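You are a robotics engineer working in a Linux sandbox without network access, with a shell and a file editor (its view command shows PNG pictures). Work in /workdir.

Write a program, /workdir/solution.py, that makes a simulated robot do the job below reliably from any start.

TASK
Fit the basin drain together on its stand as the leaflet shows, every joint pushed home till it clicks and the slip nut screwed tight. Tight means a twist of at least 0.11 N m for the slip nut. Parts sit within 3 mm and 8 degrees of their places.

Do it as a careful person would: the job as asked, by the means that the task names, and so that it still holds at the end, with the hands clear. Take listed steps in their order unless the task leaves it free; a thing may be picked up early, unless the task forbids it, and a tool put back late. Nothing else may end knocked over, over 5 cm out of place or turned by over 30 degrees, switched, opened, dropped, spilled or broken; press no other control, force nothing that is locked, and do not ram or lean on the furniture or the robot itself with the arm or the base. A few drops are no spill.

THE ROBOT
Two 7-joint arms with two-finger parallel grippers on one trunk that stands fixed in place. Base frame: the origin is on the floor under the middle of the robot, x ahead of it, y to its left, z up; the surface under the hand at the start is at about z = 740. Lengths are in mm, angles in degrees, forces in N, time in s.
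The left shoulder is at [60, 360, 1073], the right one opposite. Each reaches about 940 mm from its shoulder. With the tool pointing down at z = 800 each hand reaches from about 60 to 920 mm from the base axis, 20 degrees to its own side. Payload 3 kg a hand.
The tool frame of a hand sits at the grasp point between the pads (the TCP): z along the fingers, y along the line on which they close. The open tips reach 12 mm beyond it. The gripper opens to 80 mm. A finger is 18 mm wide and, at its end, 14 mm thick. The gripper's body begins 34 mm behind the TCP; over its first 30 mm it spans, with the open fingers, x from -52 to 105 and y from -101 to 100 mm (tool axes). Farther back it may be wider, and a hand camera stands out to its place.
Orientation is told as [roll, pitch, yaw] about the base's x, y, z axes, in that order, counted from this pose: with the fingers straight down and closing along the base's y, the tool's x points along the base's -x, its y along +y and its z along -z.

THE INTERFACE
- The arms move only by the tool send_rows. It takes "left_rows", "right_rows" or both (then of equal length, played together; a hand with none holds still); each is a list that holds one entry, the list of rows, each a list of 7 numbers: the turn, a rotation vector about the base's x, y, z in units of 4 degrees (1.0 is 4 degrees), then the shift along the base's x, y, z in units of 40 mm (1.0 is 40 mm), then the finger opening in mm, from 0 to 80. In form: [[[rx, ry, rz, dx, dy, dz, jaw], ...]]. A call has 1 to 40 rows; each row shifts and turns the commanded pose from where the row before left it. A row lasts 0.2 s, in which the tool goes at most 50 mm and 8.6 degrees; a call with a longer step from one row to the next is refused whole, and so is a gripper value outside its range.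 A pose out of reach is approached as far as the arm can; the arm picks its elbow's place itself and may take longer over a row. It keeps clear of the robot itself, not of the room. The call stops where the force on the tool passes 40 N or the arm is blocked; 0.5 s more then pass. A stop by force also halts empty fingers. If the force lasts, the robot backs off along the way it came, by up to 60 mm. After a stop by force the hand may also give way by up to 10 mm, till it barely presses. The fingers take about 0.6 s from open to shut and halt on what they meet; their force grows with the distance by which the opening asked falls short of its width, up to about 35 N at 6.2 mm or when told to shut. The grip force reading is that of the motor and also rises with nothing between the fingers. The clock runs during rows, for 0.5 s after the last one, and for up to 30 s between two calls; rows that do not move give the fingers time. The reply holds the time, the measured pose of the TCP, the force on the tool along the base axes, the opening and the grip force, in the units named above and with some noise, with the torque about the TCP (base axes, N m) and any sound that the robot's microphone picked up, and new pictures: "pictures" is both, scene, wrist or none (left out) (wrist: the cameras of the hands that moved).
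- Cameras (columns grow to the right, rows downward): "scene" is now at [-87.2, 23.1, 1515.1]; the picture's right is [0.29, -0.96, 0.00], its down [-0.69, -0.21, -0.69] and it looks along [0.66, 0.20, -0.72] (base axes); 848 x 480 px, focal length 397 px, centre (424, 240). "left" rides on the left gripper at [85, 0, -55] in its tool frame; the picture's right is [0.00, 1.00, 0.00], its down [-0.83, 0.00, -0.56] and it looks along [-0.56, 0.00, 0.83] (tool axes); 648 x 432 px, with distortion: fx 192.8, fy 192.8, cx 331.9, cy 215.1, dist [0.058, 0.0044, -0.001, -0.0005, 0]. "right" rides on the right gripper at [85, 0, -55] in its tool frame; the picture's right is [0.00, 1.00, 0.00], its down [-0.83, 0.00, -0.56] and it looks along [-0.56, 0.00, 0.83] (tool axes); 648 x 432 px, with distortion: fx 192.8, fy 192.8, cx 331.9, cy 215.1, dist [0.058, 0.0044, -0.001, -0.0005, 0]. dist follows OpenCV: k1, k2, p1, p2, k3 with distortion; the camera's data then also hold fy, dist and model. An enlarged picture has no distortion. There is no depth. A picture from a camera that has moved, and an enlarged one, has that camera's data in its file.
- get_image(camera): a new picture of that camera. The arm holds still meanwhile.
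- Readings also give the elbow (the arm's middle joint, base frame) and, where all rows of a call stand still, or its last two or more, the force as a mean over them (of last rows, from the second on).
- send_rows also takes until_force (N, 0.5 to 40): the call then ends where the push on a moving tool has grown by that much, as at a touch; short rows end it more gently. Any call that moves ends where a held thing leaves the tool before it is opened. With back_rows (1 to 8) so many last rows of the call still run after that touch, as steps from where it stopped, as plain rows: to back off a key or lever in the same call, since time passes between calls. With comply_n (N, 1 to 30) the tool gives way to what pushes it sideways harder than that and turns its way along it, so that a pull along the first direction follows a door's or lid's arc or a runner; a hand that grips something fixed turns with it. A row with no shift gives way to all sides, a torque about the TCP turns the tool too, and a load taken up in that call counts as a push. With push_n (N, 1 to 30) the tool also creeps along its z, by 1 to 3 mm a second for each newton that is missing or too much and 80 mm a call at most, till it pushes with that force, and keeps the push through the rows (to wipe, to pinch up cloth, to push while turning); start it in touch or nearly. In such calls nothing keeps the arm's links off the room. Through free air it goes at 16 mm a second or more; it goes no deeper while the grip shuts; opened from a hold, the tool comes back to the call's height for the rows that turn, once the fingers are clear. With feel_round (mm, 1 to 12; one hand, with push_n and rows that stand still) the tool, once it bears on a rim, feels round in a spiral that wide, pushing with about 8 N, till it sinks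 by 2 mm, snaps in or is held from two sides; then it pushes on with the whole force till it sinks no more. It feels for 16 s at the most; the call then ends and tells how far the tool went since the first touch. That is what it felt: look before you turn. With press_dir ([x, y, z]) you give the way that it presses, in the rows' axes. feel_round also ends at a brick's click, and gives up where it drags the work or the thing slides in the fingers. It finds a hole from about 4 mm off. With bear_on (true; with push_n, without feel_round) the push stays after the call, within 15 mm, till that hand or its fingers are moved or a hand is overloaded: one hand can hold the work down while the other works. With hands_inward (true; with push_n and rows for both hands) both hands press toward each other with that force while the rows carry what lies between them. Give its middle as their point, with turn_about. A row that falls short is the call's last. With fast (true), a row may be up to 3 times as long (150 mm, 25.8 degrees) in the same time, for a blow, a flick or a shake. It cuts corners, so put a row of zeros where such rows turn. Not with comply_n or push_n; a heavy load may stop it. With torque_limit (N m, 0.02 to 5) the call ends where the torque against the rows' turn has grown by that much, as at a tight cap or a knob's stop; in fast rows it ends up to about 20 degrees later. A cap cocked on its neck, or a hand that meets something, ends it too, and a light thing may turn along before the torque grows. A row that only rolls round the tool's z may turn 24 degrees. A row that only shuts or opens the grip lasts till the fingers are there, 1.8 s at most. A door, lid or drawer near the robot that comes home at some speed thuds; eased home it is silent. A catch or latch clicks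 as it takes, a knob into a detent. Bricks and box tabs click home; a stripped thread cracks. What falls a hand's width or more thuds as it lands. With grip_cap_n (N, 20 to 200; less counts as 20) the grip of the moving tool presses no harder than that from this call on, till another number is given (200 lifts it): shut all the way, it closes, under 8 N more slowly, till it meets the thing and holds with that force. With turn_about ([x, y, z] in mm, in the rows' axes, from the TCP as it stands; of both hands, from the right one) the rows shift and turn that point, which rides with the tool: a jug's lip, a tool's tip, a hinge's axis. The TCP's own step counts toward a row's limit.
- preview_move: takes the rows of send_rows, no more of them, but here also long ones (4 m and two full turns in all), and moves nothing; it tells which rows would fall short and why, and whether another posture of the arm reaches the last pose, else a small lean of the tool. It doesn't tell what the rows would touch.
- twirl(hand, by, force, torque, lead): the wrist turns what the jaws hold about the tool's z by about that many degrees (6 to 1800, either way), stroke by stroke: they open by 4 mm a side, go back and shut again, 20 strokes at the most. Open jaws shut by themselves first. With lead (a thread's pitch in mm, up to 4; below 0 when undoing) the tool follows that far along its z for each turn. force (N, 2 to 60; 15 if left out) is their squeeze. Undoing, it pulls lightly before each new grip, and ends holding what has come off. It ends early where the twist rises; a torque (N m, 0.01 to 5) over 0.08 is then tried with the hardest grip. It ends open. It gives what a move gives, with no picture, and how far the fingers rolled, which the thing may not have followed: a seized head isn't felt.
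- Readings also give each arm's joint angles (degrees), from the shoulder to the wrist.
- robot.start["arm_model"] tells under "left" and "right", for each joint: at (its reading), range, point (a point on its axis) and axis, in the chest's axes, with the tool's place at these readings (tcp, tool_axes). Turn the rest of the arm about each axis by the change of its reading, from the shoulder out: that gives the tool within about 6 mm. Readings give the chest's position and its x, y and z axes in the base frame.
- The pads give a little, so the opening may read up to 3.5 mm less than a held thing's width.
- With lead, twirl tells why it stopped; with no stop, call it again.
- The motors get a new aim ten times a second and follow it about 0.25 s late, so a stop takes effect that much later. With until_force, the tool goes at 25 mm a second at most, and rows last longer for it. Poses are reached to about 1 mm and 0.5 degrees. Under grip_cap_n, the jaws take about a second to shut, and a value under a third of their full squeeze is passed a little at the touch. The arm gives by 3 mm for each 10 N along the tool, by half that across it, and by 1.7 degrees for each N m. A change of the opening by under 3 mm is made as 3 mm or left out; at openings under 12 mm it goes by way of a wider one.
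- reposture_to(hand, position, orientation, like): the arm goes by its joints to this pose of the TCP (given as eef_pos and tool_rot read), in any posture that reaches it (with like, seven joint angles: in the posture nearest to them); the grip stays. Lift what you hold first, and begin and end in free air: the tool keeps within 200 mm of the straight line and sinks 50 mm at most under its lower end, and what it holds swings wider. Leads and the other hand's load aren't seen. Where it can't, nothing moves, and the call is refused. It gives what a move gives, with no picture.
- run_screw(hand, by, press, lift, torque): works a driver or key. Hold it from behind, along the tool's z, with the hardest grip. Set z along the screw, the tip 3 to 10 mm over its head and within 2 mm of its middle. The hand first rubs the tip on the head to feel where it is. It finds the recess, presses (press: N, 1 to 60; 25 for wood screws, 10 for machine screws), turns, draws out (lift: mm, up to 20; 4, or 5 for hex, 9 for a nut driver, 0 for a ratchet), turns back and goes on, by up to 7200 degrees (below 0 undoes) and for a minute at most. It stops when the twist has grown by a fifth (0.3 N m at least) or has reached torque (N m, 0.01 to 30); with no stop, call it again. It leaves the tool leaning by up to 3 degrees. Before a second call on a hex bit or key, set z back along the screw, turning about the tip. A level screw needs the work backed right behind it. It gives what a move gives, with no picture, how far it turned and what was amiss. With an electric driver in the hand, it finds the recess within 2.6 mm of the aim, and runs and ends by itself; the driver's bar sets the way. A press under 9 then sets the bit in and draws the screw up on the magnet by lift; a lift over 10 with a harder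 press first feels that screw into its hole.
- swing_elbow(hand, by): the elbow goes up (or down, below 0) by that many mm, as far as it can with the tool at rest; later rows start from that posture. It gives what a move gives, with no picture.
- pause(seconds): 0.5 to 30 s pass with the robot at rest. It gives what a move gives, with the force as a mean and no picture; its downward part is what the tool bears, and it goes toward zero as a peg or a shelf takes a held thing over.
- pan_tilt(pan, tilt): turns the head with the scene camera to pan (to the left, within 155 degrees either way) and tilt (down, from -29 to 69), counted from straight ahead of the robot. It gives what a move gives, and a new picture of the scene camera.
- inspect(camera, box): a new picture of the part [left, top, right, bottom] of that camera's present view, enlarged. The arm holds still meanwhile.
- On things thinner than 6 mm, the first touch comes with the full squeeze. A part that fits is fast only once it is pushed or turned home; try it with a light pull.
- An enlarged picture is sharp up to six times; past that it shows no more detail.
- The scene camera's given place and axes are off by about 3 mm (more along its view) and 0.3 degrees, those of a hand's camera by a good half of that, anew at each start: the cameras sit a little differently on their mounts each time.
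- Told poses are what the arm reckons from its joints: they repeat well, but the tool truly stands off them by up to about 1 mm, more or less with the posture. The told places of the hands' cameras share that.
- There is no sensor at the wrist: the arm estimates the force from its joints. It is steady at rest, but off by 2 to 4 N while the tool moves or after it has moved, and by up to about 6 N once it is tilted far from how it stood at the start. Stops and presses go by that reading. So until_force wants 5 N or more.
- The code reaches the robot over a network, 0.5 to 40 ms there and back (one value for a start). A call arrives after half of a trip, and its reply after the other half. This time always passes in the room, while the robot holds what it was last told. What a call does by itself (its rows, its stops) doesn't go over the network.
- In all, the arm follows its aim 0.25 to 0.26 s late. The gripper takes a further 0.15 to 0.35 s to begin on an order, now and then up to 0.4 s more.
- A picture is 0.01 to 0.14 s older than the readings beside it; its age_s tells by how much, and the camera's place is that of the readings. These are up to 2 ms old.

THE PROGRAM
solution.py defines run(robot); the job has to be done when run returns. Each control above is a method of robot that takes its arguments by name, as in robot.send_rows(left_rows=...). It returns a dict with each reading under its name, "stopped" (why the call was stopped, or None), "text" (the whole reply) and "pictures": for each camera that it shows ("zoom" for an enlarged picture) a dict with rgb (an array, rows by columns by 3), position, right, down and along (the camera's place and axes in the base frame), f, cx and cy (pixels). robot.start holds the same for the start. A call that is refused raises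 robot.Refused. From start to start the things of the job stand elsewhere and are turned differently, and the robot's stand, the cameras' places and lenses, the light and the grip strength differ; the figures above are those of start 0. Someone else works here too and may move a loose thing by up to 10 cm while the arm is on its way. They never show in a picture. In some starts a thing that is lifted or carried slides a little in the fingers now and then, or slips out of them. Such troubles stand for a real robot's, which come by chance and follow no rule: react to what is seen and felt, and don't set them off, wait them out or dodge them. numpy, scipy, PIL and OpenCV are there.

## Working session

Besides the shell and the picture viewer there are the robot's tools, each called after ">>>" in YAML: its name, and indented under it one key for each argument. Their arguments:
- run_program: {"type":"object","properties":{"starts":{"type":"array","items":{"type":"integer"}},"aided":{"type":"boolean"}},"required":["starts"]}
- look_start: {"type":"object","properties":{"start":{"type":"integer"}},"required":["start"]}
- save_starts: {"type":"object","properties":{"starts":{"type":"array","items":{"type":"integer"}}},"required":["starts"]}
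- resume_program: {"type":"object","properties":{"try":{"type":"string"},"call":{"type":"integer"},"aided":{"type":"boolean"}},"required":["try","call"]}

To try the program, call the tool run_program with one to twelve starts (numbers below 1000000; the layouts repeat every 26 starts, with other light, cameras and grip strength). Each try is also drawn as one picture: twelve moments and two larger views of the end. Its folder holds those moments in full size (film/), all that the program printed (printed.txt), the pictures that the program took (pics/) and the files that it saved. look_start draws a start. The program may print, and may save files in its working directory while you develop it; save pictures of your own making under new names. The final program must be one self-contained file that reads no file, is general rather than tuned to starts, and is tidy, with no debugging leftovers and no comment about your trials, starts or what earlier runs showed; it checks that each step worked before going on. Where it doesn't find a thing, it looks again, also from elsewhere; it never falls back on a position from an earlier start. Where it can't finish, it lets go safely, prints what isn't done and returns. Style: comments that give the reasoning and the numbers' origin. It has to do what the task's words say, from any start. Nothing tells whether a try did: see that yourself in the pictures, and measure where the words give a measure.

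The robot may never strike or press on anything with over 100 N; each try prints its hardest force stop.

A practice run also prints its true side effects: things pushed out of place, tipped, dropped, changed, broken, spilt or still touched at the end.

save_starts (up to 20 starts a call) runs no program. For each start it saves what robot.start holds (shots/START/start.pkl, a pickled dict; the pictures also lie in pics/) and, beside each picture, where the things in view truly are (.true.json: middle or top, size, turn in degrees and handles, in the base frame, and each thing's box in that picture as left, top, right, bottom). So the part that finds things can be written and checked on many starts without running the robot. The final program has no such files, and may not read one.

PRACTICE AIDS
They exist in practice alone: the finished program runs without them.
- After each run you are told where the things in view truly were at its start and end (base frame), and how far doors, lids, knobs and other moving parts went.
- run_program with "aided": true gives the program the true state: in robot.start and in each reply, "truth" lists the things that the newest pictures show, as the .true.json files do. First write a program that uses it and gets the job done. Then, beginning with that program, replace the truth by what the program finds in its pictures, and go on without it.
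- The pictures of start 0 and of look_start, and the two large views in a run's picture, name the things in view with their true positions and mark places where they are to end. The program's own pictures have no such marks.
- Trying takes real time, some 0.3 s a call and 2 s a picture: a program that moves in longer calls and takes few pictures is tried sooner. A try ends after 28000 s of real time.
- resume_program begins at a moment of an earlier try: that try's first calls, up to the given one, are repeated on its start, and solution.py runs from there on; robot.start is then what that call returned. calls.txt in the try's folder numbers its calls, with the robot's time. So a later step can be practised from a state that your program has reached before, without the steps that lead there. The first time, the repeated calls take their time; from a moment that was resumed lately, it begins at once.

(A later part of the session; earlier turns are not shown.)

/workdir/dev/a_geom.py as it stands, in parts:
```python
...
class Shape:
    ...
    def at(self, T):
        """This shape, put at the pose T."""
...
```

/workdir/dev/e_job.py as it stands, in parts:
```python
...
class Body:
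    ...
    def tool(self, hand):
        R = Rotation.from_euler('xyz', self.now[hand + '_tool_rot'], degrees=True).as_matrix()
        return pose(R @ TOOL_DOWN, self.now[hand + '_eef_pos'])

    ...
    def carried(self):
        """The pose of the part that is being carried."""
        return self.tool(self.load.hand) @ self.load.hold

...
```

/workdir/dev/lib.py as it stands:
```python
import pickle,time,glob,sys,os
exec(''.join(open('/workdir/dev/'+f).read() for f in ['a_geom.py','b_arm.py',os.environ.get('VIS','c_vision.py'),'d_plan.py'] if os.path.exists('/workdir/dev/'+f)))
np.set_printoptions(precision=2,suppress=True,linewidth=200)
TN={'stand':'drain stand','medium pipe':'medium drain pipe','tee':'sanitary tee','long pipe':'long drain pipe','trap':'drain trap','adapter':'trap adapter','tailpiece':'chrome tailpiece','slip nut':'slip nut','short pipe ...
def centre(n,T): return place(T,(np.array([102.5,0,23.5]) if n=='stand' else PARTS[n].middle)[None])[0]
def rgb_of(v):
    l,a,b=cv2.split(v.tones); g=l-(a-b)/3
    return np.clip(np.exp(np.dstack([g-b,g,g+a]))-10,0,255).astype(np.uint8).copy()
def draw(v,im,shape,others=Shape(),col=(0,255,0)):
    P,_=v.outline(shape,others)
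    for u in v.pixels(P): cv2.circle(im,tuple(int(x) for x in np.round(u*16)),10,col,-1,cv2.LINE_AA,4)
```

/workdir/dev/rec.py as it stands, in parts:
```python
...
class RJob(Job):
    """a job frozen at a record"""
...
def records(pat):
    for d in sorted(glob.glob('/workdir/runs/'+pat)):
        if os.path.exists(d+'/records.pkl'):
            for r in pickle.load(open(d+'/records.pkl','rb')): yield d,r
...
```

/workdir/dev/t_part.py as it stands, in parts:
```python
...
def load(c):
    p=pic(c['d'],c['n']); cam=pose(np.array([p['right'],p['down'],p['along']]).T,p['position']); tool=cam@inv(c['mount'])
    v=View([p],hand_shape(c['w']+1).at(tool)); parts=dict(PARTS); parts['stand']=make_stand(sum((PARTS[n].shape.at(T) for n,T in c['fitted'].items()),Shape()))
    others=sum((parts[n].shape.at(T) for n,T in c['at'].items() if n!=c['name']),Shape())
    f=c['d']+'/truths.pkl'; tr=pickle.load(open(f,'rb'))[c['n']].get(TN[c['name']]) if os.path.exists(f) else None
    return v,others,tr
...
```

```bash
cd /workdir/dev; cat f_dev.py; cat l.sh; cat tq.sh; cat s3.py; cat s1.py; W=190 ./l.sh 032_start134 186 246
```

```text
# ============ development wrapper
import pickle, time, traceback, base64
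np.set_printoptions(precision=1,suppress=True,linewidth=250)
TN={'stand':'drain stand','medium pipe':'medium drain pipe','tee':'sanitary tee','long pipe':'long drain pipe','trap':'drain trap','adapter':'trap adapter','tailpiece':'chrome tailpiece','slip nut':'slip nut','short pipe':'short drain pipe','cap':'test cap'}
class D: truths={}; f=None; n=0; truth={}; name=''; job=None; k=0; view=None; im=None
def log(*a): print(*a,file=D.f,flush=True)
def tr(*names): return ' | '.join('%s %s y%s t%s'%(n[:4],[int(c) for c in D.truth[TN[n]]['centre']],D.truth[TN[n]]['yaw'],D.truth[TN[n]]['tilt']) for n in names if TN.get(n) in D.truth)
class Spy:
    def __init__(s,r): s.r=r; s.start=r.start; s.Refused=r.Refused
    def __getattr__(s,c):
        def f(**k):
            D.n+=1
            try: r=getattr(s.r,c)(**k)
            except s.r.Refused as e: D.n-=1; log('REFUSED',c,k,e); raise
            for t in r.get('truth') or []: D.truth[t['name']]=t
            if c=='inspect': D.truths[D.n]=dict(D.truth)
            if c in('send_rows','reposture_to','twirl'):
                h=k.get('hand') or ('left' if 'left_rows' in k else 'right')
                o={a:np.round(b,2).tolist() for a,b in k.items() if a not in('hand','left_rows','right_rows','pictures','position','orientation','like','press_dir','turn_about')}
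                known=('t:','left_','right_','chest','head','left joints','right joints','stops so far','truth')
                extra=[l.replace('the force on the tool changed by as much as was asked','FORCE').split('; the commanded')[0] for l in r['text'].split('\n') if l and not l.startswith(known)]
                dq=' dq%.0f'%np.abs(np.array(k['like'])-r[h+'_joint angles']).max() if 'like' in k else ''
                log('  %d %s %s t%.0f'%(D.n,c[:4],h[0],r['t']),o or '',np.array(r[h+'_eef_pos']),np.array(r[h+'_tool_rot']),'F',np.array(r[h+'_ft_force']),'w%.1f'%r[h+'_grip_width']+dq,extra or '',tr(D.name,'stand') if o or extra else '')
            return r
        return f
def rgb_of(v):
    l,a,b=cv2.split(v.tones); g=l-(a-b)/3
    return np.clip(np.exp(np.dstack([g-b,g,g+a]))-10,0,255).astype(np.uint8).copy()
def flush():
    if D.view is not None: cv2.imwrite('v%03d.jpg'%D.k,D.im)
    D.view=None
def mark(v,shape,others=Shape(),col=(0,255,0)):
    if v is not D.view:
        flush(); D.view=v; D.im=rgb_of(v); D.k=D.n
    for u in v.pixels(v.outline(shape,others)[0]): cv2.circle(D.im,tuple(int(x) for x in np.round(u*16)),10,col,-1,cv2.LINE_AA,4)
def wrap(cls,name,after):
    old=getattr(cls,name) if isinstance(cls,type) else cls[name]
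    def new(*a,**k):
        t=time.process_time(); r=old(*a,**k); after(r,time.process_time()-t,*a,**k); return r
    if isinstance(cls,type): setattr(cls,name,new)
    else: cls[name]=new
def pname(part): return next((n for n,p in PARTS.items() if p is part),'stand')
def err(n,T):
    c=place(T,(np.array([102.5,0,23.5]) if n=='stand' else PARTS[n].middle)[None])[0]
    return '%s err%s'%(c,c-D.truth[TN[n]]['centre'] if TN.get(n) in D.truth else '')
def a_search(r,t,view,part,others,area,expected=None):
    log('search',pname(part),'v%03d m%.2f'%(D.n,r[1]),'' if r[0] is None else err(pname(part),r[0]),'%.1fs'%t)
    mark(view,part.shape.at(r[0] if r[0] is not None else np.eye(4)),others)
D.fits=[]
def a_settle(r,t,view,shape,T,play,others,*a,**k):
    if play is not ON_BENCH and play is not LEANING:
        n=next((n for n,p in PARTS.items() if p.shape is shape),'stand'); d,w=gap(T,r[0])
        if play[0]==9: return
        if play[1]==2 and play[2]!=6: D.fits.append((view,r)); return
        log('settle',n,'v%03d e%.2f'%(D.n,r[1]),'moved',d,w,err(n,r[0]),'yaw%.1f'%heading(r[0][:3,0])); mark(view,shape.at(r[0]),others,(0,255,0) if n=='stand' else (0,255,255))
_hold=Workplace.see_hold
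def see_hold(self):
    was=self.load.hold; D.fits=[]
    try: return _hold(self)
    finally:
        if self.load and D.fits:
            log('hold',self.load.name,'v%03d'%D.n,'%.2f best %.2f n%d'%(D.fits[-1][1][1],max(r[1] for v,r in D.fits),len(D.fits)),'moved',*gap(was,self.load.hold),err(self.load.name,self.carried())); mark(D.fits[0][0],self.load.part.shape.at(self.carried()),Shape(),(255,0,255))
Workplace.see_hold=see_hold
def snapshot(self):
    l=self.load
    return dict(n=D.n,at=dict(self.at),fitted=dict(self.fitted),rough=set(self.rough),mounts=self.mounts,offsets=dict(self.offsets),load=l and (l.hand,l.name,l.hold,l.width),now={k:v for k,v in self.now.items() if k.startswith(('left','right'))},truth=dict(D.truth))
D.records=[]
def a_look(r,t,self,hand,P,margin):
    import sys; D.records.append({**snapshot(self),'kind':sys._getframe(2).f_code.co_name,'hand':hand})
wrap(Body,'look',a_look)
def a_dip(home,t,self,seat,way):
    hand=self.load.hand; D.records.append({**snapshot(self),'kind':'dip','hand':hand,'home':home}); d=gap(home,self.tool(hand))[0]; log('dip',self.load.name,'off',d-way*(d@way),'short %.1f'%(-d@way))
wrap(Job,'feel_in',a_dip)
wrap(Job,'attach',lambda r,t,self,name,seat: self.load and seat is not None and D.records.append({**snapshot(self),'kind':'seated','hand':self.load.hand}))
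def a_plan(r,t,arms,rooms,name,T,*a):
    log('plan',name,None if r is None else (r[0],'hold',grasps_of(name).poses[r[1]][:3,3],'z',(T@grasps_of(name).poses[r[1]])[:3,2],'q',r[2].round(),None if r[3] is None else r[3][0][:3,3]),'%.1fs'%t)
G=globals(); wrap(G,'search',a_search); wrap(G,'settle',a_settle); wrap(G,'plan_pick',a_plan)
_persist=Job.persist
def persist(self,step,tries=8):
    name=getattr(step,'args',['tighten' if getattr(step,'__name__','')=='tighten' else 'end'])[0]
    if D.skip and name!=D.skip: return None
    D.skip=None
    D.name={'tighten':'slip nut'}.get(name,name); D.job=self; log('=====',name,'call',D.n,'cpu %.0f'%time.process_time())
    st={k:v for k,v in self.__dict__.items() if k not in('robot','now','parts','arms')}
    st['lenses']={k:{**v,'rgb':v['rgb'].shape} for k,v in st['lenses'].items()}
    if self.load is None: pickle.dump((st,D.model,name),open('state_%d.pkl'%D.n,'wb'))
    return _persist(self,step,min(tries,G.get('TRIES',8)))
Job.persist=persist; D.skip=None; D.troubles=[]
def t_init(self,*a):
    Exception.__init__(self,*a); log('TROUBLE',D.n,*a); D.troubles.append('%d %s'%(D.n,a[0]))
Trouble.__init__=t_init
def a_strokes(r,t,*a): log('strokes',None if r is None else (r[0],r[2],r[1][:3,2],r[3].round()),'%.1fs'%t)
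wrap(G,'plan_strokes',a_strokes)
wrap(G,'plan_drag',lambda r,t,*a: log('drag',r and (r[0],r[2],r[3].round()),'%.1fs'%t))
wrap(Body,'see_fingers',lambda r,t,self,hand: log('fingers',hand,self.offsets.get(hand)))
wrap(Job,'see_nut',lambda r,t,*a: log('nut down %.1f'%r))
def a_confirm(r,t,view,part,T,others,reach=6.0):
    if reach==9.0: D.conf.append('%s %.2f'%(pname(part)[:3],r[1]))
D.conf=[]; wrap(G,'confirm',a_confirm)
def a_survey(r,t,self): log('survey',' '.join(D.conf),'bias',self.bias,'wall %.0f'%self.wall); D.conf=[]
wrap(Workplace,'survey',a_survey)
_run=run; _init=Job.__init__
def run(robot):
    D.f=open('log.txt','w'); spy=Spy(robot)
    for t in robot.start.get('truth') or []: D.truth[t['name']]=t
    if 'STATE' in G:
        st,D.model,D.skip=pickle.loads(base64.b64decode(STATE)); D.n=CALL
        st['lenses']={k:{**v,'rgb':np.zeros(v['rgb'],np.uint8)} for k,v in st['lenses'].items()}
        spy.start={**robot.start,'arm_model':D.model,'pictures':st['lenses']}
        def init(self,r):
            _init(self,r); self.__dict__.update(st)
            self.parts['stand']=make_stand(sum((PARTS[n].shape.at(T) for n,T in self.fitted.items()), Shape()))
        Job.__init__=init
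    else: D.model=robot.start['arm_model']
    try: _run(spy)
    except Exception: log(traceback.format_exc()); print(traceback.format_exc()[-400:])
    pickle.dump(D.records,open('records.pkl','wb')); pickle.dump(D.truths,open('truths.pkl','wb')); flush(); log('cpu %.0f'%time.process_time()); print('; '.join(D.troubles)[:200])
#!/bin/bash
# l.sh RUN FROMCALL TOCALL [nofilter]
awk -v a=$2 -v b=$3 '/^  [0-9]+ /{n=$1} /^=====/{n=$(NF-2)} n>=a&&n<=b' /workdir/runs/$1/log.txt | sed 's/ | stan.*//; s/stopped in row/row/; s/ (left hand)//; s/ (right hand)//; s/until_force/uf/' | grep -v "${4:-^survey\|repo}" | tr -s ' ' | cut -c1-${W:-210}
#!/bin/bash
# strokes: row stopped, nut z, nut yaw, stand x y yaw
for r in "$@"; do echo "== $r"; grep "torque_limit\|^strokes\|TROUBLE.*\(stand\|nut\)" /workdir/runs/$r/log.txt | python3 -c "
import sys,re
o=[]
for l in sys.stdin:
    if 'torque_limit' not in l: o.append('|'+l[:7]); continue
    row=re.search(r'row (\d+)',l); m=re.search(r'slip \[\d+, \d+, (\d+)\] y(\S+) t\d+ \| stan \[(\d+), (\d+), \d+\] y(\S+)',l)
    o.append('%s%s(%s,%s,%s,%s)'%('r'+row.group(1)+':' if row else '',m.group(2)[:-2],m.group(1)[1:],m.group(3)[1:],m.group(4)[1:],m.group(5)[:-2]) if m else '?')
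print(' '.join(o))"; done
import glob,re,sys,collections
g=collections.defaultdict(list)
for d in sorted(glob.glob('../runs/'+sys.argv[1]+'*')):
    n=0
    for l in open(d+'/log.txt'):
        if "'until_force': 6" in l: n+=1
        if l.startswith('dip'): g[l[4:].split(' off')[0]].append(n); n=0
        if l.startswith('====='): n=0
for k,v in g.items(): print('%-12s'%k,v)
from rec import *
import collections
g=collections.defaultdict(list); prev=None
for d,r in records(sys.argv[1]):
    if r['kind']=='see_stand' and r['load'] and r['hand']==r['load'][0]: prev=r
    if r['kind']=='dip':
        j=RJob(d,r); h=r['hand']; n=j.load.name; tool=j.tool(h); way=j.at['stand'][:3,:3]@JOINTS[n].way
        off=gap(r['home'],tool)[0]; off-=way*(off@way)
        m=place(j.at['stand'],JOINTS[n].mouth(PARTS[n])[None])[0]
        e2=(tool@j.mounts[h])[:3,3]; s2=m-e2; s2=unit(s2-way*(s2@way))
        if n in sys.argv[2:]: print(d[-12:],r['n'],n,h,'along/across',np.array([off@s2,off@np.cross(way,s2)]).round(1),'base',off.round(1),'sight',s2.round(1),'toolz',tool[:3,2].round(1),'tooly',tool[:3,1].round(1))
 186 send l t337 [739.6 275.4 931.1] [ 0.1 -14.4 -132.5] F [1.3 0.7 2.8] w55.1 
hold trap v189 0.78 best 0.78 n12 moved [ 0. -0.3 0.2] [ 0.2 -0.3 0.3] [770.9 36.7 954.4] err[ 0.9 -0.3 0.4]
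settle stand v190 e0.69 moved [ 0.7 1.9 -1.7] [-0. 0. 0.2] [745. 174.1 761.9] err[ 1. 0.1 -1.1] yaw-87.3
settle stand v190 e0.69 moved [ 0.7 1.9 -1.7] [-0. 0. 0.2] [745. 174.1 761.9] err[ 1. 0.1 -1.1] yaw-87.3
settle long pipe v190 e0.71 moved [-0. 0.1 0.6] [0.9 0. 0.3] [744.7 182.8 888.1] err[ 0.7 0.8 -0.9] yaw95.3
 191 send r t347 {'uf': 20} [740.7 103.1 890.8] [-67.8 3.6 85.6] F [-0.8 0. 1.4] w56.2 trap [751, 38, 838] y-85.0 t90
hold trap v192 0.74 best 0.74 n12 moved [ 0.8 0.3 -0.8] [ 0.2 -0.3 -0.1] [751.4 37.8 838.2] err[ 0.4 -0.2 0.2]
 193 send r t349 [740.7 121.2 890.4] [-67.2 3.7 85.6] F [-1. -2.2 0.5] w55.8 
 194 send r t350 [740.8 122.8 890.3] [-67.6 3.4 85. ] F [-0.9 -1.7 -0.1] w55.8 
 195 send r t351 [740.9 122.8 890.3] [-67.2 3.5 85.6] F [-0.2 -0.9 -1.1] w55.8 
 196 send r t352 {'uf': 6} [741.1 123.4 890.3] [-67.1 3.6 85.6] F [-1.3 -1.6 -0.8] w55.8 ['row 5: FORCE'] trap [750, 58, 838] y-133.0 t89
 197 send r t353 [740.1 122.6 891.1] [-67.6 2.9 85.5] F [-1.2 -0.7 -1.3] w55.8 
 198 send r t354 [739.8 121.9 891.9] [-67.5 3.5 85.5] F [-0.8 0. -2.7] w55.8 
 199 send r t356 {'uf': 6} [740.6 125.1 891.4] [-67.5 3.5 85.6] F [-1.7 -1.5 -3.7] w55.8 ['row 7: FORCE'] trap [751, 60, 839] y-148.0 t90
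 200 send r t356 [740.3 122.6 891. ] [-67.5 3.5 85.6] F [-1.5 1.4 -0.8] w55.8 
 201 send r t357 [741.4 122.6 890.9] [-67.4 3.5 85. ] F [-3.5 2.5 2.9] w55.8 
 202 send r t358 [740.9 122.9 890.7] [-67.5 3.6 85.4] F [-2.7 3. 4.4] w55.8 
 203 send r t359 {'uf': 6} [741.5 123.5 890.3] [-67.5 3.6 85.3] F [-2.3 1.1 -0.7] w55.8 ['row 5: FORCE'] trap [750, 58, 838] y-145.0 t89
 204 send r t360 [739.7 122.5 890.5] [-67.6 3.6 85.4] F [-0.7 0.4 0.3] w55.8 
 205 send r t362 {'uf': 6} [739.9 126.8 891.9] [-67.5 3.6 85.4] F [-1.2 0.2 -0.2] w55.8 ['row 10: FORCE'] trap [751, 63, 838] y167.0 t90
 206 send r t363 [740.1 124.1 892.4] [-67.4 3.2 85.5] F [-2.6 4.2 4.5] w55.8 
 207 send r t364 [740.4 123.3 892.8] [-67.3 3. 85.5] F [-2.9 6.1 5.9] w55.8 
 208 send r t365 [742.5 122.2 891.4] [-67.2 3.9 85.6] F [-2.9 3.8 6.5] w55.8 
 209 send r t367 {'uf': 6} [743.5 123.9 890.2] [-67.5 4.2 85.4] F [-2.4 -1.4 2.3] w55.4 ['row 9: FORCE'] trap [753, 58, 838] y-158.0 t89
 210 send r t368 {'uf': 20} [740. 109.8 896.7] [-67.9 2.9 85.7] F [-2.1 9.4 13.4] w54.7 trap [758, 52, 838] y156.0 t95
hold trap v211 0.27 best 0.72 n16 moved [-0.6 0.2 -2.4] [ -7.2 -14.5 -2.5] [758.4 51.6 838.3] err[ 0.4 -0.4 0.3]
 212 send r t371 {'uf': 20} [742.1 105.2 890. ] [-76. 5.7 70.9] F [-2.3 9.4 16. ] w54.7 trap [752, 40, 838] y-5.0 t90
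hold trap v213 0.73 best 0.74 n12 moved [-0. -0.2 0.1] [0.1 0.1 0.2] [752.2 39.4 838.2] err[ 0.2 -0.6 0.2]
 214 send r t373 [743.9 114.4 884.5] [-76.5 7.2 71.4] F [-5.4 -7.3 11.1] w55.4 
 215 send r t374 [740.8 123.5 886.7] [-75.2 5.9 70.3] F [ 0.1 -1.5 6.4] w55.4 
 216 send r t374 [740.1 122.6 887.3] [-75.4 5.3 71.2] F [-0.7 -1.6 1.8] w55.4 
 217 send r t376 {'uf': 6} [740.3 124.6 888.2] [-75.3 5.1 71.1] F [-0.8 -1.1 0.4] w55.1 ['row 5: FORCE'] trap [747, 56, 838] y-104.0 t88
 218 send r t376 [739.7 123.3 889.1] [-75.4 5.5 71.1] F [-0.3 0.6 -0.6] w55.1 
 219 send r t377 [741. 122.1 890.5] [-75.5 5.8 71.1] F [-0.1 1. -2. ] w54.7 
 220 send r t380 {'uf': 6} [740.1 127. 891.4] [-75.5 5.8 71.1] F [-0.9 -1.5 -1.4] w54.7 ['row 9: FORCE'] trap [748, 59, 840] y-105.0 t89
 221 send r t380 [741.1 123.5 888.6] [-76.1 5.8 71.1] F [-1. 2. 1.4] w54.7 
 222 send r t381 [742. 123.3 888.5] [-75.7 5.9 71.2] F [-1.1 2.5 2.8] w54.7 
 223 send r t382 [741.5 123. 888.7] [-75.8 5.7 71.3] F [-0.7 4.1 4.5] w54.7 
 224 send r t384 {'uf': 6} [742.3 124.9 887.7] [-76. 6.6 70.9] F [-2.1 0.8 1.5] w54.7 ['row 9: FORCE'] trap [750, 56, 838] y-93.0 t88
 225 send r t385 [739. 122.7 889.1] [-76.3 5.2 71.2] F [1.2 0.2 1.7] w54.7 
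 226 send r t386 [739.3 122.7 889.2] [-75.1 5.7 71. ] F [-0.9 0.9 -0.5] w54.7 
 227 send r t386 [740.1 123. 889.4] [-75.4 5.4 70.9] F [-1.2 0.7 -1.3] w54.7 
 228 send r t389 {'uf': 6} [739.3 127.3 889.8] [-75.5 5.7 70.9] F [-1.3 -1.1 -1.8] w54.7 ['row 9: FORCE'] trap [747, 59, 839] y-100.0 t89
 229 send r t390 [741.8 122.9 889.5] [-75.6 6.1 71.5] F [-1.6 0.1 -1.4] w54.7 
 230 send r t390 [741.9 122.6 890.7] [-76. 5.8 70.9] F [-1.6 -0.5 -2.1] w54.7 
 231 send r t392 {'uf': 6} [742.4 126. 889.7] [-76. 5.8 70.9] F [-1.6 0.4 -0.7] w54.7 ['row 8: FORCE'] trap [750, 58, 839] y-78.0 t89
 232 send r t394 {'uf': 20} [741.2 104.7 890.7] [-75.4 5.8 71. ] F [-2.4 0.9 -2.5] w54.7 trap [749, 36, 839] y-105.0 t89
hold trap v233 0.75 best 0.75 n12 moved [1.7 0.3 0.8] [ 0.3 1.9 -0.3] [749. 36.3 839.5] err[-0. 0.3 0.5]
 234 send r t396 [739.5 124.4 889.2] [-75.7 5.5 72.5] F [-1.9 -1.9 1.3] w54.7 
 235 send r t397 [740.6 124.1 889.6] [-75.1 5.4 73. ] F [-2. -1.5 3.5] w54.7 
 236 send r t398 [740.2 124. 889.7] [-75.4 5.2 72.9] F [-1.8 -1.4 4.7] w54.7 
 237 send r t400 {'uf': 6} [740.2 126.2 888.5] [-76. 5.6 72.9] F [-1.2 0.2 2.4] w54.7 ['row 8: FORCE'] trap [749, 58, 838] y-88.0 t89
 238 send r t400 [742.5 123.8 890. ] [-74.8 4.9 72.9] F [-1.7 -0.9 5.5] w54.7 
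 239 send r t401 [741.8 124.6 889.8] [-75.2 4.9 72.9] F [-1.7 -0.3 5.8] w54.7 
 240 send r t403 {'uf': 6} [742.5 125.9 888.9] [-75.5 5.2 72.9] F [-1.5 -0.3 4.3] w54.7 ['row 7: FORCE'] trap [750, 58, 838] y-115.0 t89
 241 send r t404 [739.8 123.4 890.7] [-75.1 4.2 72.9] F [ 1.7 -1.6 4.3] w54.7 
 242 send r t404 [738.3 125.4 890. ] [-75. 4.8 72.8] F [ 0.9 -2.1 2.8] w54.7 
 243 send r t405 [738.5 124.9 890.4] [-74.8 4.6 72.9] F [-0.5 1.1 0.9] w54.7 
 244 send r t408 {'uf': 6} [739.1 128.8 890.2] [-74.8 4.8 72.8] F [-1.2 -0.7 -0.6] w54.7 ['row 10: FORCE'] trap [747, 61, 838] y-169.0 t90
 245 send r t408 [741.3 124.6 890.9] [-74.8 5.1 72.8] F [-2.3 0.2 -1.7] w54.7 
 246 send r t409 [741.5 124.4 892.1] [-75.4 5.3 72.7] F [-2.6 0.6 -0.9] w54.7 
```

```bash
cd /workdir/dev; cat rec.py; sed -n 1,140p a_geom.py | head -5 >/dev/null; grep -n "def make_trap" -A32 a_geom.py; cat > s4.py <<'E'
from rec import *
for d,r in records(sys.argv[1]):
    if r['kind']=='dip' and r['load'][1] in sys.argv[2:]:
        j=RJob(d,r); h=r['hand']; n=j.load.name; tool=j.tool(h); C=j.carried(); S=r['home']@j.load.hold
        st=j.at['stand']
        print(d[-12:],r['n'],'in z %.1f seat z %.1f stand z %.1f'%(C[2,3]-889.2,S[2,3]-889.2,st[2,3]-740),'pitch in %.1f seat %.1f'%tuple(np.degrees(np.arcsin(T[2,0 if n=='trap' else 2])) for T in (C,S)),'lat %.1f'%((C[:3,3]-S[:3,3])@st[:3,1]),'toolz',tool[:3,2].round(1),'y',tool[:3,1].round(1))
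E
python3 s4.py '03[12]*' trap; python3 s4.py '032*' 'long pipe'; python3 s3.py 031;  python3 s3.py 032
```

```text
from lib import *
import json
from PIL import Image
exec(open('/workdir/dev/e_job.py').read())
_idx={}
def pic(d,n):
    if d not in _idx:
        _idx[d]=dict(zip([int(l.split()[0]) for l in open(d+'/calls.txt') if 'inspect' in l],sorted(glob.glob(d+'/pics/*_zoom.json'),key=lambda f:int(f.split('/')[-1].split('_')[0]))))
    f=_idx[d][n]; p=json.load(open(f)); p['rgb']=np.array(Image.open(f[:-4]+'png').convert('RGB')); return p
class RJob(Job):
    """a job frozen at a record"""
    def __init__(s,d,r):
        s.d,s.r=d,r; s.now=r['now']; s.at=dict(r['at']); s.rough=set(r['rough']); s.mounts=r['mounts']; s.parts=dict(PARTS); s.fitted=dict(r['fitted']); s.bias=np.zeros(3); s.wall=730; s.lost=set(); s.offsets=r.get("offsets",{}); s.slack=0
        s.parts['stand']=make_stand(s.assembly()); s.load=r['load'] and Load(*r['load']); s.v=None
    def look(s,hand,P,margin):
        if s.v is None: s.v=View([pic(s.d,s.r['n'])],hand_shape(s.width(hand)+1).at(s.tool(hand)))
        return s.v
def records(pat):
    for d in sorted(glob.glob('/workdir/runs/'+pat)):
        if os.path.exists(d+'/records.pkl'):
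            for r in pickle.load(open(d+'/records.pkl','rb')): yield d,r
def holds(pat):
    """see_hold records, each with the hold as picked"""
    first=None
    for d,r in records(pat):
        if r['load'] is None: first=None
        elif r['kind']=='see_hold':
            if first is None or first[0]!=(d,r['load'][1]): first=((d,r['load'][1]),r['load'][2],r['n'])
            yield d,r,first[1],first[2]==r['n']
283:def make_trap():
284-    """The origin is the middle of the outlet's mouth, x leads into it, z is up when it is fitted."""
285-    down, up = 49.3 * EX, 117.0 * EX
286-    shape = Shape().tube(EX, 0, 21.7, HUB).ring(np.zeros(3), EX, 24.6)
287-    shape.bend(np.array([20.6, 0, -28.7]), EZ, EX, 28.7, 90, 24.2).tube(EZ, -70.2, -28.7, 24.2, at=down, rims=False)
288-    shape.tube(EZ, -69.5, -55.5, 27.9, at=down).bend(np.array([83.15, 0, -70.2]), -EX, -EZ, 33.85, 180, 24.2)
289-    shape.tube(EZ, -70.2, -43.8, 24.2, at=up, rims=False).tube(EZ, -43.8, -22.1, HUB, at=up).ring(up - 22.1 * EZ, EZ, 24.6)
290-    return Part(shape, 'black', [(9 * EX, EX, 2 * HUB)], [ON_OTHER_SIDE, ON_SIDE], is_round=False)
291-
292-
293-FLANGE = Shape().tube(EZ, 20.5, 26, 51.8).tube(EZ, 26, 47, 28.5).ring(47 * EZ, EZ, 24.3)
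294-
295-
296-def make_stand(fitted=Shape()):
297-    """The origin lies on the bench under the flange, x runs along the board."""
298-    board = Shape().box([-70, -65, 0], [275, 65, 20]).lines([-70, -65, 20], [275, -65, 20], [275, 65, 20], [-70, 65, 20])
299-    for x, y in ((30, 30), (30, -30), (-30, 30), (-30, -30)):  # the washers
300-        board.ring(np.array([x, y, 27.0]), EZ, 5.3)
301-    return Part(FLANGE + board + fitted, 'black', [], [UPRIGHT], face=FLANGE)
302-
303-
304-def make_leaflet():
305-    """A 420 x 297 sheet that leans back on an easel; the origin is the middle of its foot.
306-
307-    It is found by its lower part, as its top is out of the pictures.
308-    """
309-    lean = turn(EY, 27)
310-    sheet = Shape().box([0, -210, 0], [1, 210, 120]).lines([0, -210, 120], [0, -210, 0], [0, 210, 0], [0, 210, 120], shut=False)
311-    easel = Shape().box([1, -210, 16], [30, 210, 297]).at(lean).box([60, -210, 0], [193, 210, 110])
312-    return Part(sheet.at(lean) + easel, 'grey', [], [UPRIGHT], is_round=False, face=sheet.at(lean))
313-
314-
315-def make_adapter():
031_start105 214 in z -0.6 seat z -1.0 stand z -1.5 pitch in -0.1 seat -0.2 lat -0.6 toolz [ 0.9  0.  -0.4] y [-0.4 -0.1 -0.9]
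031_start116 172 in z 1.4 seat z 1.1 stand z 1.2 pitch in -0.1 seat -0.0 lat -0.1 toolz [ 0.9 -0.2 -0.4] y [-0.4 -0.  -0.9]
031_start116 243 in z 0.4 seat z 0.3 stand z 0.2 pitch in 0.1 seat -0.2 lat -0.7 toolz [ 0.9 -0.  -0.4] y [ 0.4 -0.   0.9]
031_start117 155 in z -1.4 seat z -1.4 stand z -1.4 pitch in 0.1 seat 0.0 lat -0.1 toolz [1.  0.1 0.1] y [ 0.1  0.  -1. ]
031_start119 175 in z 1.6 seat z 2.3 stand z 2.3 pitch in -0.1 seat -0.1 lat 0.4 toolz [ 1.  -0.  -0.1] y [-0.1 -0.  -1. ]
031_start120 228 in z 2.0 seat z 1.2 stand z 1.3 pitch in -0.2 seat -0.2 lat -0.8 toolz [ 0.9  0.  -0.3] y [-0.3 -0.  -0.9]
031_start121 162 in z -0.3 seat z 0.3 stand z 0.7 pitch in -0.0 seat -0.3 lat 0.5 toolz [ 0.9  0.  -0.4] y [-0.4 -0.2 -0.9]
031_start122 159 in z -1.9 seat z -3.0 stand z -2.9 pitch in -0.2 seat -0.1 lat -0.8 toolz [ 1.   0.  -0.1] y [-0.1  0.  -1. ]
031_start124 138 in z 0.8 seat z 1.0 stand z 1.0 pitch in 0.0 seat 0.3 lat -0.4 toolz [ 1. -0.  0.] y [ 0. -0. -1.]
031_start125 184 in z -1.1 seat z -1.7 stand z -1.5 pitch in 0.1 seat 0.0 lat -0.7 toolz [1.  0.  0.1] y [ 0.1  0.  -1. ]
031_start127 156 in z 0.5 seat z 0.2 stand z 0.2 pitch in -0.2 seat 0.0 lat -0.9 toolz [1.  0.  0.1] y [ 0.1  0.  -1. ]
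031_start128 381 in z -3.1 seat z -2.9 stand z -3.0 pitch in -0.5 seat -0.7 lat 0.1 toolz [ 0.9  0.  -0.4] y [-0.4  0.  -0.9]
031_start129 190 in z -0.2 seat z -1.2 stand z -1.1 pitch in -0.4 seat 0.0 lat -0.8 toolz [ 1.  0. -0.] y [-0.  0. -1.]
032_start120 246 in z 0.5 seat z -1.7 stand z -1.6 pitch in -0.3 seat 0.0 lat -0.2 toolz [ 1.  -0.   0.2] y [ 0.2  0.  -1. ]
032_start130 174 in z -0.2 seat z -0.1 stand z -0.0 pitch in -0.2 seat 0.0 lat 0.9 toolz [1.  0.  0.1] y [ 0.1  0.  -1. ]
032_start131 227 in z -0.3 seat z -1.7 stand z -1.5 pitch in -0.0 seat 0.0 lat 0.8 toolz [ 0.9  0.1 -0.4] y [-0.4 -0.  -0.9]
032_start132 175 in z -0.9 seat z -1.4 stand z -1.3 pitch in 0.2 seat -0.0 lat -0.6 toolz [ 1.  -0.1 -0. ] y [-0. -0. -1.]
032_start134 304 in z 0.0 seat z -1.9 stand z -1.7 pitch in -0.2 seat 0.0 lat -0.1 toolz [ 0.9 -0.2 -0.3] y [-0.3 -0.  -1. ]
032_start135 185 in z -0.6 seat z -0.8 stand z -0.8 pitch in -0.3 seat -0.4 lat -0.3 toolz [1.  0.1 0. ] y [ 0.  0. -1.]
032_start136 227 in z -0.1 seat z -1.4 stand z -1.6 pitch in -0.3 seat -0.1 lat -0.5 toolz [ 0.9 -0.2 -0.4] y [-0.4  0.  -0.9]
032_start120 147 in z -0.2 seat z 0.5 stand z 0.4 pitch in -0.4 seat -0.0 lat 1.1 toolz [ 0.7 -0.2 -0.7] y [-0.7 -0.1 -0.7]
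032_start130 131 in z 0.7 seat z 1.2 stand z 1.4 pitch in -0.1 seat -0.1 lat 0.9 toolz [ 0.7  0.  -0.7] y [0.7 0.  0.7]
032_start131 140 in z -0.9 seat z -1.6 stand z -1.8 pitch in 0.2 seat 0.1 lat 0.0 toolz [ 0.6  0.6 -0.6] y [0.7 0.1 0.7]
032_start132 116 in z -1.5 seat z -2.3 stand z -2.2 pitch in -0.0 seat 0.0 lat 1.4 toolz [ 0.4  0.5 -0.7] y [0.9 0.  0.5]
032_start134 138 in z 0.1 seat z 0.5 stand z 0.6 pitch in 0.1 seat 0.0 lat 1.2 toolz [ 0.7 -0.2 -0.7] y [-0.7 -0.  -0.7]
032_start135 139 in z -1.3 seat z -1.6 stand z -2.1 pitch in -0.1 seat -0.1 lat 0.2 toolz [ 0.2  0.5 -0.8] y [1.  0.1 0.3]
032_start136 142 in z -0.3 seat z -0.0 stand z -0.3 pitch in 0.2 seat 0.1 lat 0.2 toolz [ 0.7 -0.1 -0.7] y [ 0.7 -0.   0.7]
medium pipe  [1, 1, 7, 2, 1, 1, 1, 1, 1, 2, 5, 2]
tee          [1, 1, 1, 1, 2, 1, 1, 1, 1, 2, 1, 1]
long pipe    [7, 2, 1, 1, 1, 1, 2, 1, 1, 1, 7, 1]
trap         [2, 2, 2, 1, 1, 15, 1, 7, 1, 7, 4, 32, 7]
adapter      [1, 4, 1, 1, 6, 7, 1, 1, 2, 1, 1, 1]
tailpiece    [1, 1, 1, 1, 61, 1, 1, 1, 1, 1, 1, 1]
slip nut     [1, 1, 1, 1, 1, 1, 1, 1, 1, 1, 1, 1]
short pipe   [1, 1, 1, 1, 10, 1, 18, 1, 1, 1, 1, 1]
cap          [1, 1, 1, 1, 1, 1, 1, 1, 1, 3, 1, 1]
medium pipe  [1, 2, 1, 2, 1, 1, 2, 2]
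tee          [1, 1, 1, 1, 1, 1, 1, 1]
long pipe    [1, 1, 1, 1, 1, 1, 1]
trap         [14, 1, 9, 2, 28, 2, 8]
adapter      [8, 2, 1, 2, 2, 1, 1]
tailpiece    [1, 1, 1, 1, 1, 1, 1]
slip nut     [1, 1, 1, 1, 1, 1, 1]
short pipe   [20, 3, 1, 2, 11, 1, 1]
cap          [1, 1, 1, 1, 1, 1, 1]
```

```bash
cd /workdir/dev; cat off.py; cat lib.py; sed -n 1,140p c_vision.py
```

```text
from t_kin import *
def job_at(run,n=None):
    """the job as at a state file, on the kinematic fake; with the poses of the last record"""
    d='/workdir/runs/'+run; fs=sorted(glob.glob(d+'/state_*.pkl'),key=lambda f:int(f.split('_')[-1][:-4]))
    f=[f for f in fs if n is None or int(f.split('_')[-1][:-4])<=n][-1]
    st,model,name=pickle.load(open(f,'rb')); s0,_=layout(0); r=Fake({**s0,'arm_model':model}); j=KJob(r)
    for h in HANDS: j.park(h)
    j.__dict__.update({k:v for k,v in st.items() if k not in('lenses','jaws')}); j.parts['stand']=make_stand(j.assembly())
    if run<'033': j.at['leaflet']=moved(j.at['leaflet'],[15,4,740-j.at['leaflet'][2,3]])
    return j
import pickle,time,glob,sys,os
exec(''.join(open('/workdir/dev/'+f).read() for f in ['a_geom.py','b_arm.py',os.environ.get('VIS','c_vision.py'),'d_plan.py'] if os.path.exists('/workdir/dev/'+f)))
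np.set_printoptions(precision=2,suppress=True,linewidth=200)
TN={'stand':'drain stand','medium pipe':'medium drain pipe','tee':'sanitary tee','long pipe':'long drain pipe','trap':'drain trap','adapter':'trap adapter','tailpiece':'chrome tailpiece','slip nut':'slip nut','short pipe':'short drain pipe','cap':'test cap','leaflet':'leaflet'}
def centre(n,T): return place(T,(np.array([102.5,0,23.5]) if n=='stand' else PARTS[n].middle)[None])[0]
def rgb_of(v):
    l,a,b=cv2.split(v.tones); g=l-(a-b)/3
    return np.clip(np.exp(np.dstack([g-b,g,g+a]))-10,0,255).astype(np.uint8).copy()
def draw(v,im,shape,others=Shape(),col=(0,255,0)):
    P,_=v.outline(shape,others)
    for u in v.pixels(P): cv2.circle(im,tuple(int(x) for x in np.round(u*16)),10,col,-1,cv2.LINE_AA,4)


# ----------------------------------------------------------------------------------------- seeing

TONE_WEIGHTS = np.float32([0.5, 0.6, 0.8])  # brightness counts least at an edge, as shadows have edges too
FAINT = 0.06  # the wood's grain changes the tones by some 0.02 a pixel, the edges of parts by 0.1 and more


def ramp(x, zero, one):
    return np.clip((x - zero) / (one - zero), 0, 1)


class View:
    """One enlarged picture, or several from one place put side by side.  screen is what of the robot hides things."""

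    def __init__(self, pictures, screen=Shape()):
        first = pictures[0]
        self.screen = screen
        self.eye, self.f = np.array(first['position'], float), float(first['f'])
        self.axes = np.array([first['right'], first['down'], first['along']], float)
        spans = np.array([(np.array([[0, 0], p['rgb'].shape[1::-1]]) - [p['cx'], p['cy']]) * self.f / p['f'] for p in pictures])
        low, high = spans[:, 0].min(0), spans[:, 1].max(0)
        self.centre, self.size = -low - 0.5, np.round(high - low).astype(int)  # cx and cy count from a pixel's corner
        rgb = np.zeros((*self.size[::-1], 3), np.float32)
        for p, (corner, _) in zip(pictures, spans):
            k = self.f / p['f']
            warp = np.hstack([k * np.eye(2), (corner - low + (k - 1) / 2)[:, None]])
            tile = cv2.warpAffine(p['rgb'].astype(np.float32), warp, tuple(self.size), borderMode=cv2.BORDER_REPLICATE)
            left = max(0, int(corner[0] - low[0]))
            rgb[:, left:] = tile[:, left:]
        # Logarithms of brightness, red over green and green over blue: shade changes only the first.
        logs = np.log(cv2.GaussianBlur(rgb, (0, 0), 0.9) + 10)
        self.tones = np.dstack([logs.mean(2), logs[..., 0] - logs[..., 1], logs[..., 1] - logs[..., 2]])
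        self.colours = {}

    def colour(self, name):
        """How surely each pixel has that colour.  All is told against the bench's wood, which takes out the cast."""
        if not self.colours:
            light, red, yellow = cv2.split(cv2.GaussianBlur(self.tones, (0, 0), 1.2))
            wood = (abs(red - 0.25) < 0.18) & (abs(yellow - 0.42) < 0.2)
            wood[0, 0] = True
            red, yellow = red - np.median(red[wood]), yellow - np.median(yellow[wood])
            share = wood.astype(np.float32) + 1e-3
            light = light - cv2.blur(light * share, (301, 301)) / cv2.blur(share, (301, 301))
            grey = ramp(yellow, -0.07, -0.19)
            self.colours = {
                'grey': grey, 'white': grey * ramp(light, 0.0, 0.2),
                'black': np.maximum(grey * ramp(light, 0.3, 0.0), ramp(light, -0.9, -1.3)),
                'chrome': ramp(yellow, -0.03, -0.14) * ramp(light, 0.4, 0.2),
                'orange': ramp(red, 0.25, 0.4) * ramp(yellow, 0.15, 0.35),
                'yellow': ramp(yellow, 0.2, 0.4) * ramp(red, 0.28, 0.15), 'blue': ramp(yellow, -0.5, -0.7),
                'green': ramp(red, -0.3, -0.5) * ramp(yellow, -0.3, -0.15)}
        return self.colours[name]

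    def creases(self, p):
        """The edges, smeared by 2 mm at the point p, as the cosine and sine of twice their direction; up to 1 long."""
        blur = 2.2 / self.grain(p)
        dx, dy = (cv2.Sobel(self.tones, cv2.CV_32F, *order, scale=0.25) * TONE_WEIGHTS for order in ((1, 0), (0, 1)))
        xx, yy, xy = (dx * dx).sum(2), (dy * dy).sum(2), (dx * dy).sum(2)
        pairs = blur * cv2.GaussianBlur(np.dstack([xx - yy, 2 * xy]) / (xx + yy + FAINT ** 2)[..., None], (0, 0), blur)
        return self.blank(pairs / np.maximum(norm(pairs, axis=2, keepdims=True), 1), Shape())

    def along_creases(self, creases, P, across, steps):
        """How well an outline runs along the creases, when shifted by each of the steps."""
        u, v = unit(self.pixels(P + across) - self.pixels(P)).T
        return (self.read(creases, P + steps[:, None]) * np.stack([u * u - v * v, 2 * u * v], 1)).sum(2).mean(1)

    def pixels(self, P):
        q = (P - self.eye) @ self.axes.T
        return self.centre + self.f * q[..., :2] / np.maximum(q[..., 2:], 1.0)

    def read(self, image, P):
        """The image at the points P (n x m x 3); zero outside it."""
        return cv2.remap(image, self.pixels(P).astype(np.float32), None, cv2.INTER_LINEAR)

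    def grain(self, p):
        """The mm that one pixel spans at the point p."""
        return norm(p - self.eye) / self.f

    def blank(self, image, shape):
        """A copy of the image with zeros on the robot and on the shape's cylinders (its boxes are only backdrop)."""
        image = image.astype(np.float32)
        for hull in shape.hulls()[:len(shape.rods)] + self.screen.hulls():
            if ((hull - self.eye) @ self.axes[2]).min() > 5:
                cv2.fillConvexPoly(image, cv2.convexHull(np.round(self.pixels(hull)).astype(np.int32)), 0.0)
        return image

    def outline(self, shape, others):
        """What this view shows of the shape's outline."""
        P, across = shape.outline(self.eye)
        uv = self.pixels(P)
        seen = ((uv > 5) & (uv < self.size - 6)).all(1) & ~(others + self.screen).hides(P, self.eye)
        return P[seen], across[seen]

    def shares(self, P):
        """What each outline point counts for: they lie 4 mm apart, but those of a rim that is seen edge on fall together."""
        uv = self.pixels(P) * self.grain(P.mean(0))
        return 1 / np.exp(-cdist(uv, uv, 'sqeuclidean') / 4.5).sum(1)

    def edges(self, P, across, blur):
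        """For each outline point, how far across it the picture has an edge (within about blur mm), and how surely."""
        step = self.grain(P.mean(0))
        s = step * np.arange(-(n := int(2.5 * blur / step) + 7), n + 1)
        line = P[:, None] + s[:, None] * across[:, None]
        along = 1.5 * step * np.cross(across, unit(P - self.eye))[:, None]
        tones = sum(self.read(self.tones, line + k * along) for k in (-1, 0, 1)) / 3
        slope = norm((tones[:, 2:] - tones[:, :-2]) * TONE_WEIGHTS, axis=2)
        slope = cv2.morphologyEx(slope, cv2.MORPH_TOPHAT, np.ones((1, 9), np.uint8))  # shadows and highlights have wider edges
        before, peak, after = slope[:, :-2], slope[:, 1:-1], slope[:, 2:]
        where = s[2:-2] + step * np.clip(0.5 * (after - before) / np.maximum(2 * peak - before - after, 1e-6), -0.5, 0.5)
        weight = (peak > before) * (peak >= after) * peak ** 2 / (peak ** 2 + (FAINT / 1.5) ** 2) * np.exp(-0.5 * (where / blur) ** 2)
        return (weight * where).sum(1) / (weight.sum(1) + 1e-9), weight.max(1)


def settle(view, shape, T, play, others, reach, axes=np.eye(3), pivot=None):
    """Moves the shape from the pose T till its outline lies on the picture's edges, which may be reach mm off.

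    play: how far it may well be off T, along and about the axes.  Gives the pose and the share of
    the outline that found an edge.
    """
    pivot = T[:3, 3] if pivot is None else pivot
    stiff, x, found = 1 / np.array(play, float) ** 2, np.zeros(6), T
    fine = max(0.6, 1.1 * view.grain(pivot))
    for blur in [*np.geomspace(max(reach / 2, fine), fine, 9), fine, fine, fine]:
        P, across = view.outline(shape.at(found), others)
        if len(P) < 25:
            return T, 0.0
        (off, sure), shares = view.edges(P, across, blur), view.shares(P)
        J = np.hstack([across @ axes, np.radians(np.cross(P - pivot - axes @ x[:3], across) @ axes)])
        # Each point counts as if good to 1.5 blurs, as neighbours share their errors.
        weighted = J.T * sure * shares / (1.5 * blur) ** 2
        x += np.linalg.solve(weighted @ J + np.diag(stiff), 1.3 * weighted @ off - stiff * x)
        found = moved(turn(axes @ x[3:], 1, pivot) @ T, axes @ x[:3])
    return found, float(np.average(sure, weights=shares))


def probes(view, face, P, across):
    """Points that lie 4 mm inside (+1) and outside (-1) the silhouette in the face's outline, and those signs."""
    pairs = np.stack([P - 4 * across, P + 4 * across])
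    inside = face.hides(2 * pairs.reshape(-1, 3) - view.eye, view.eye).reshape(2, -1)
```

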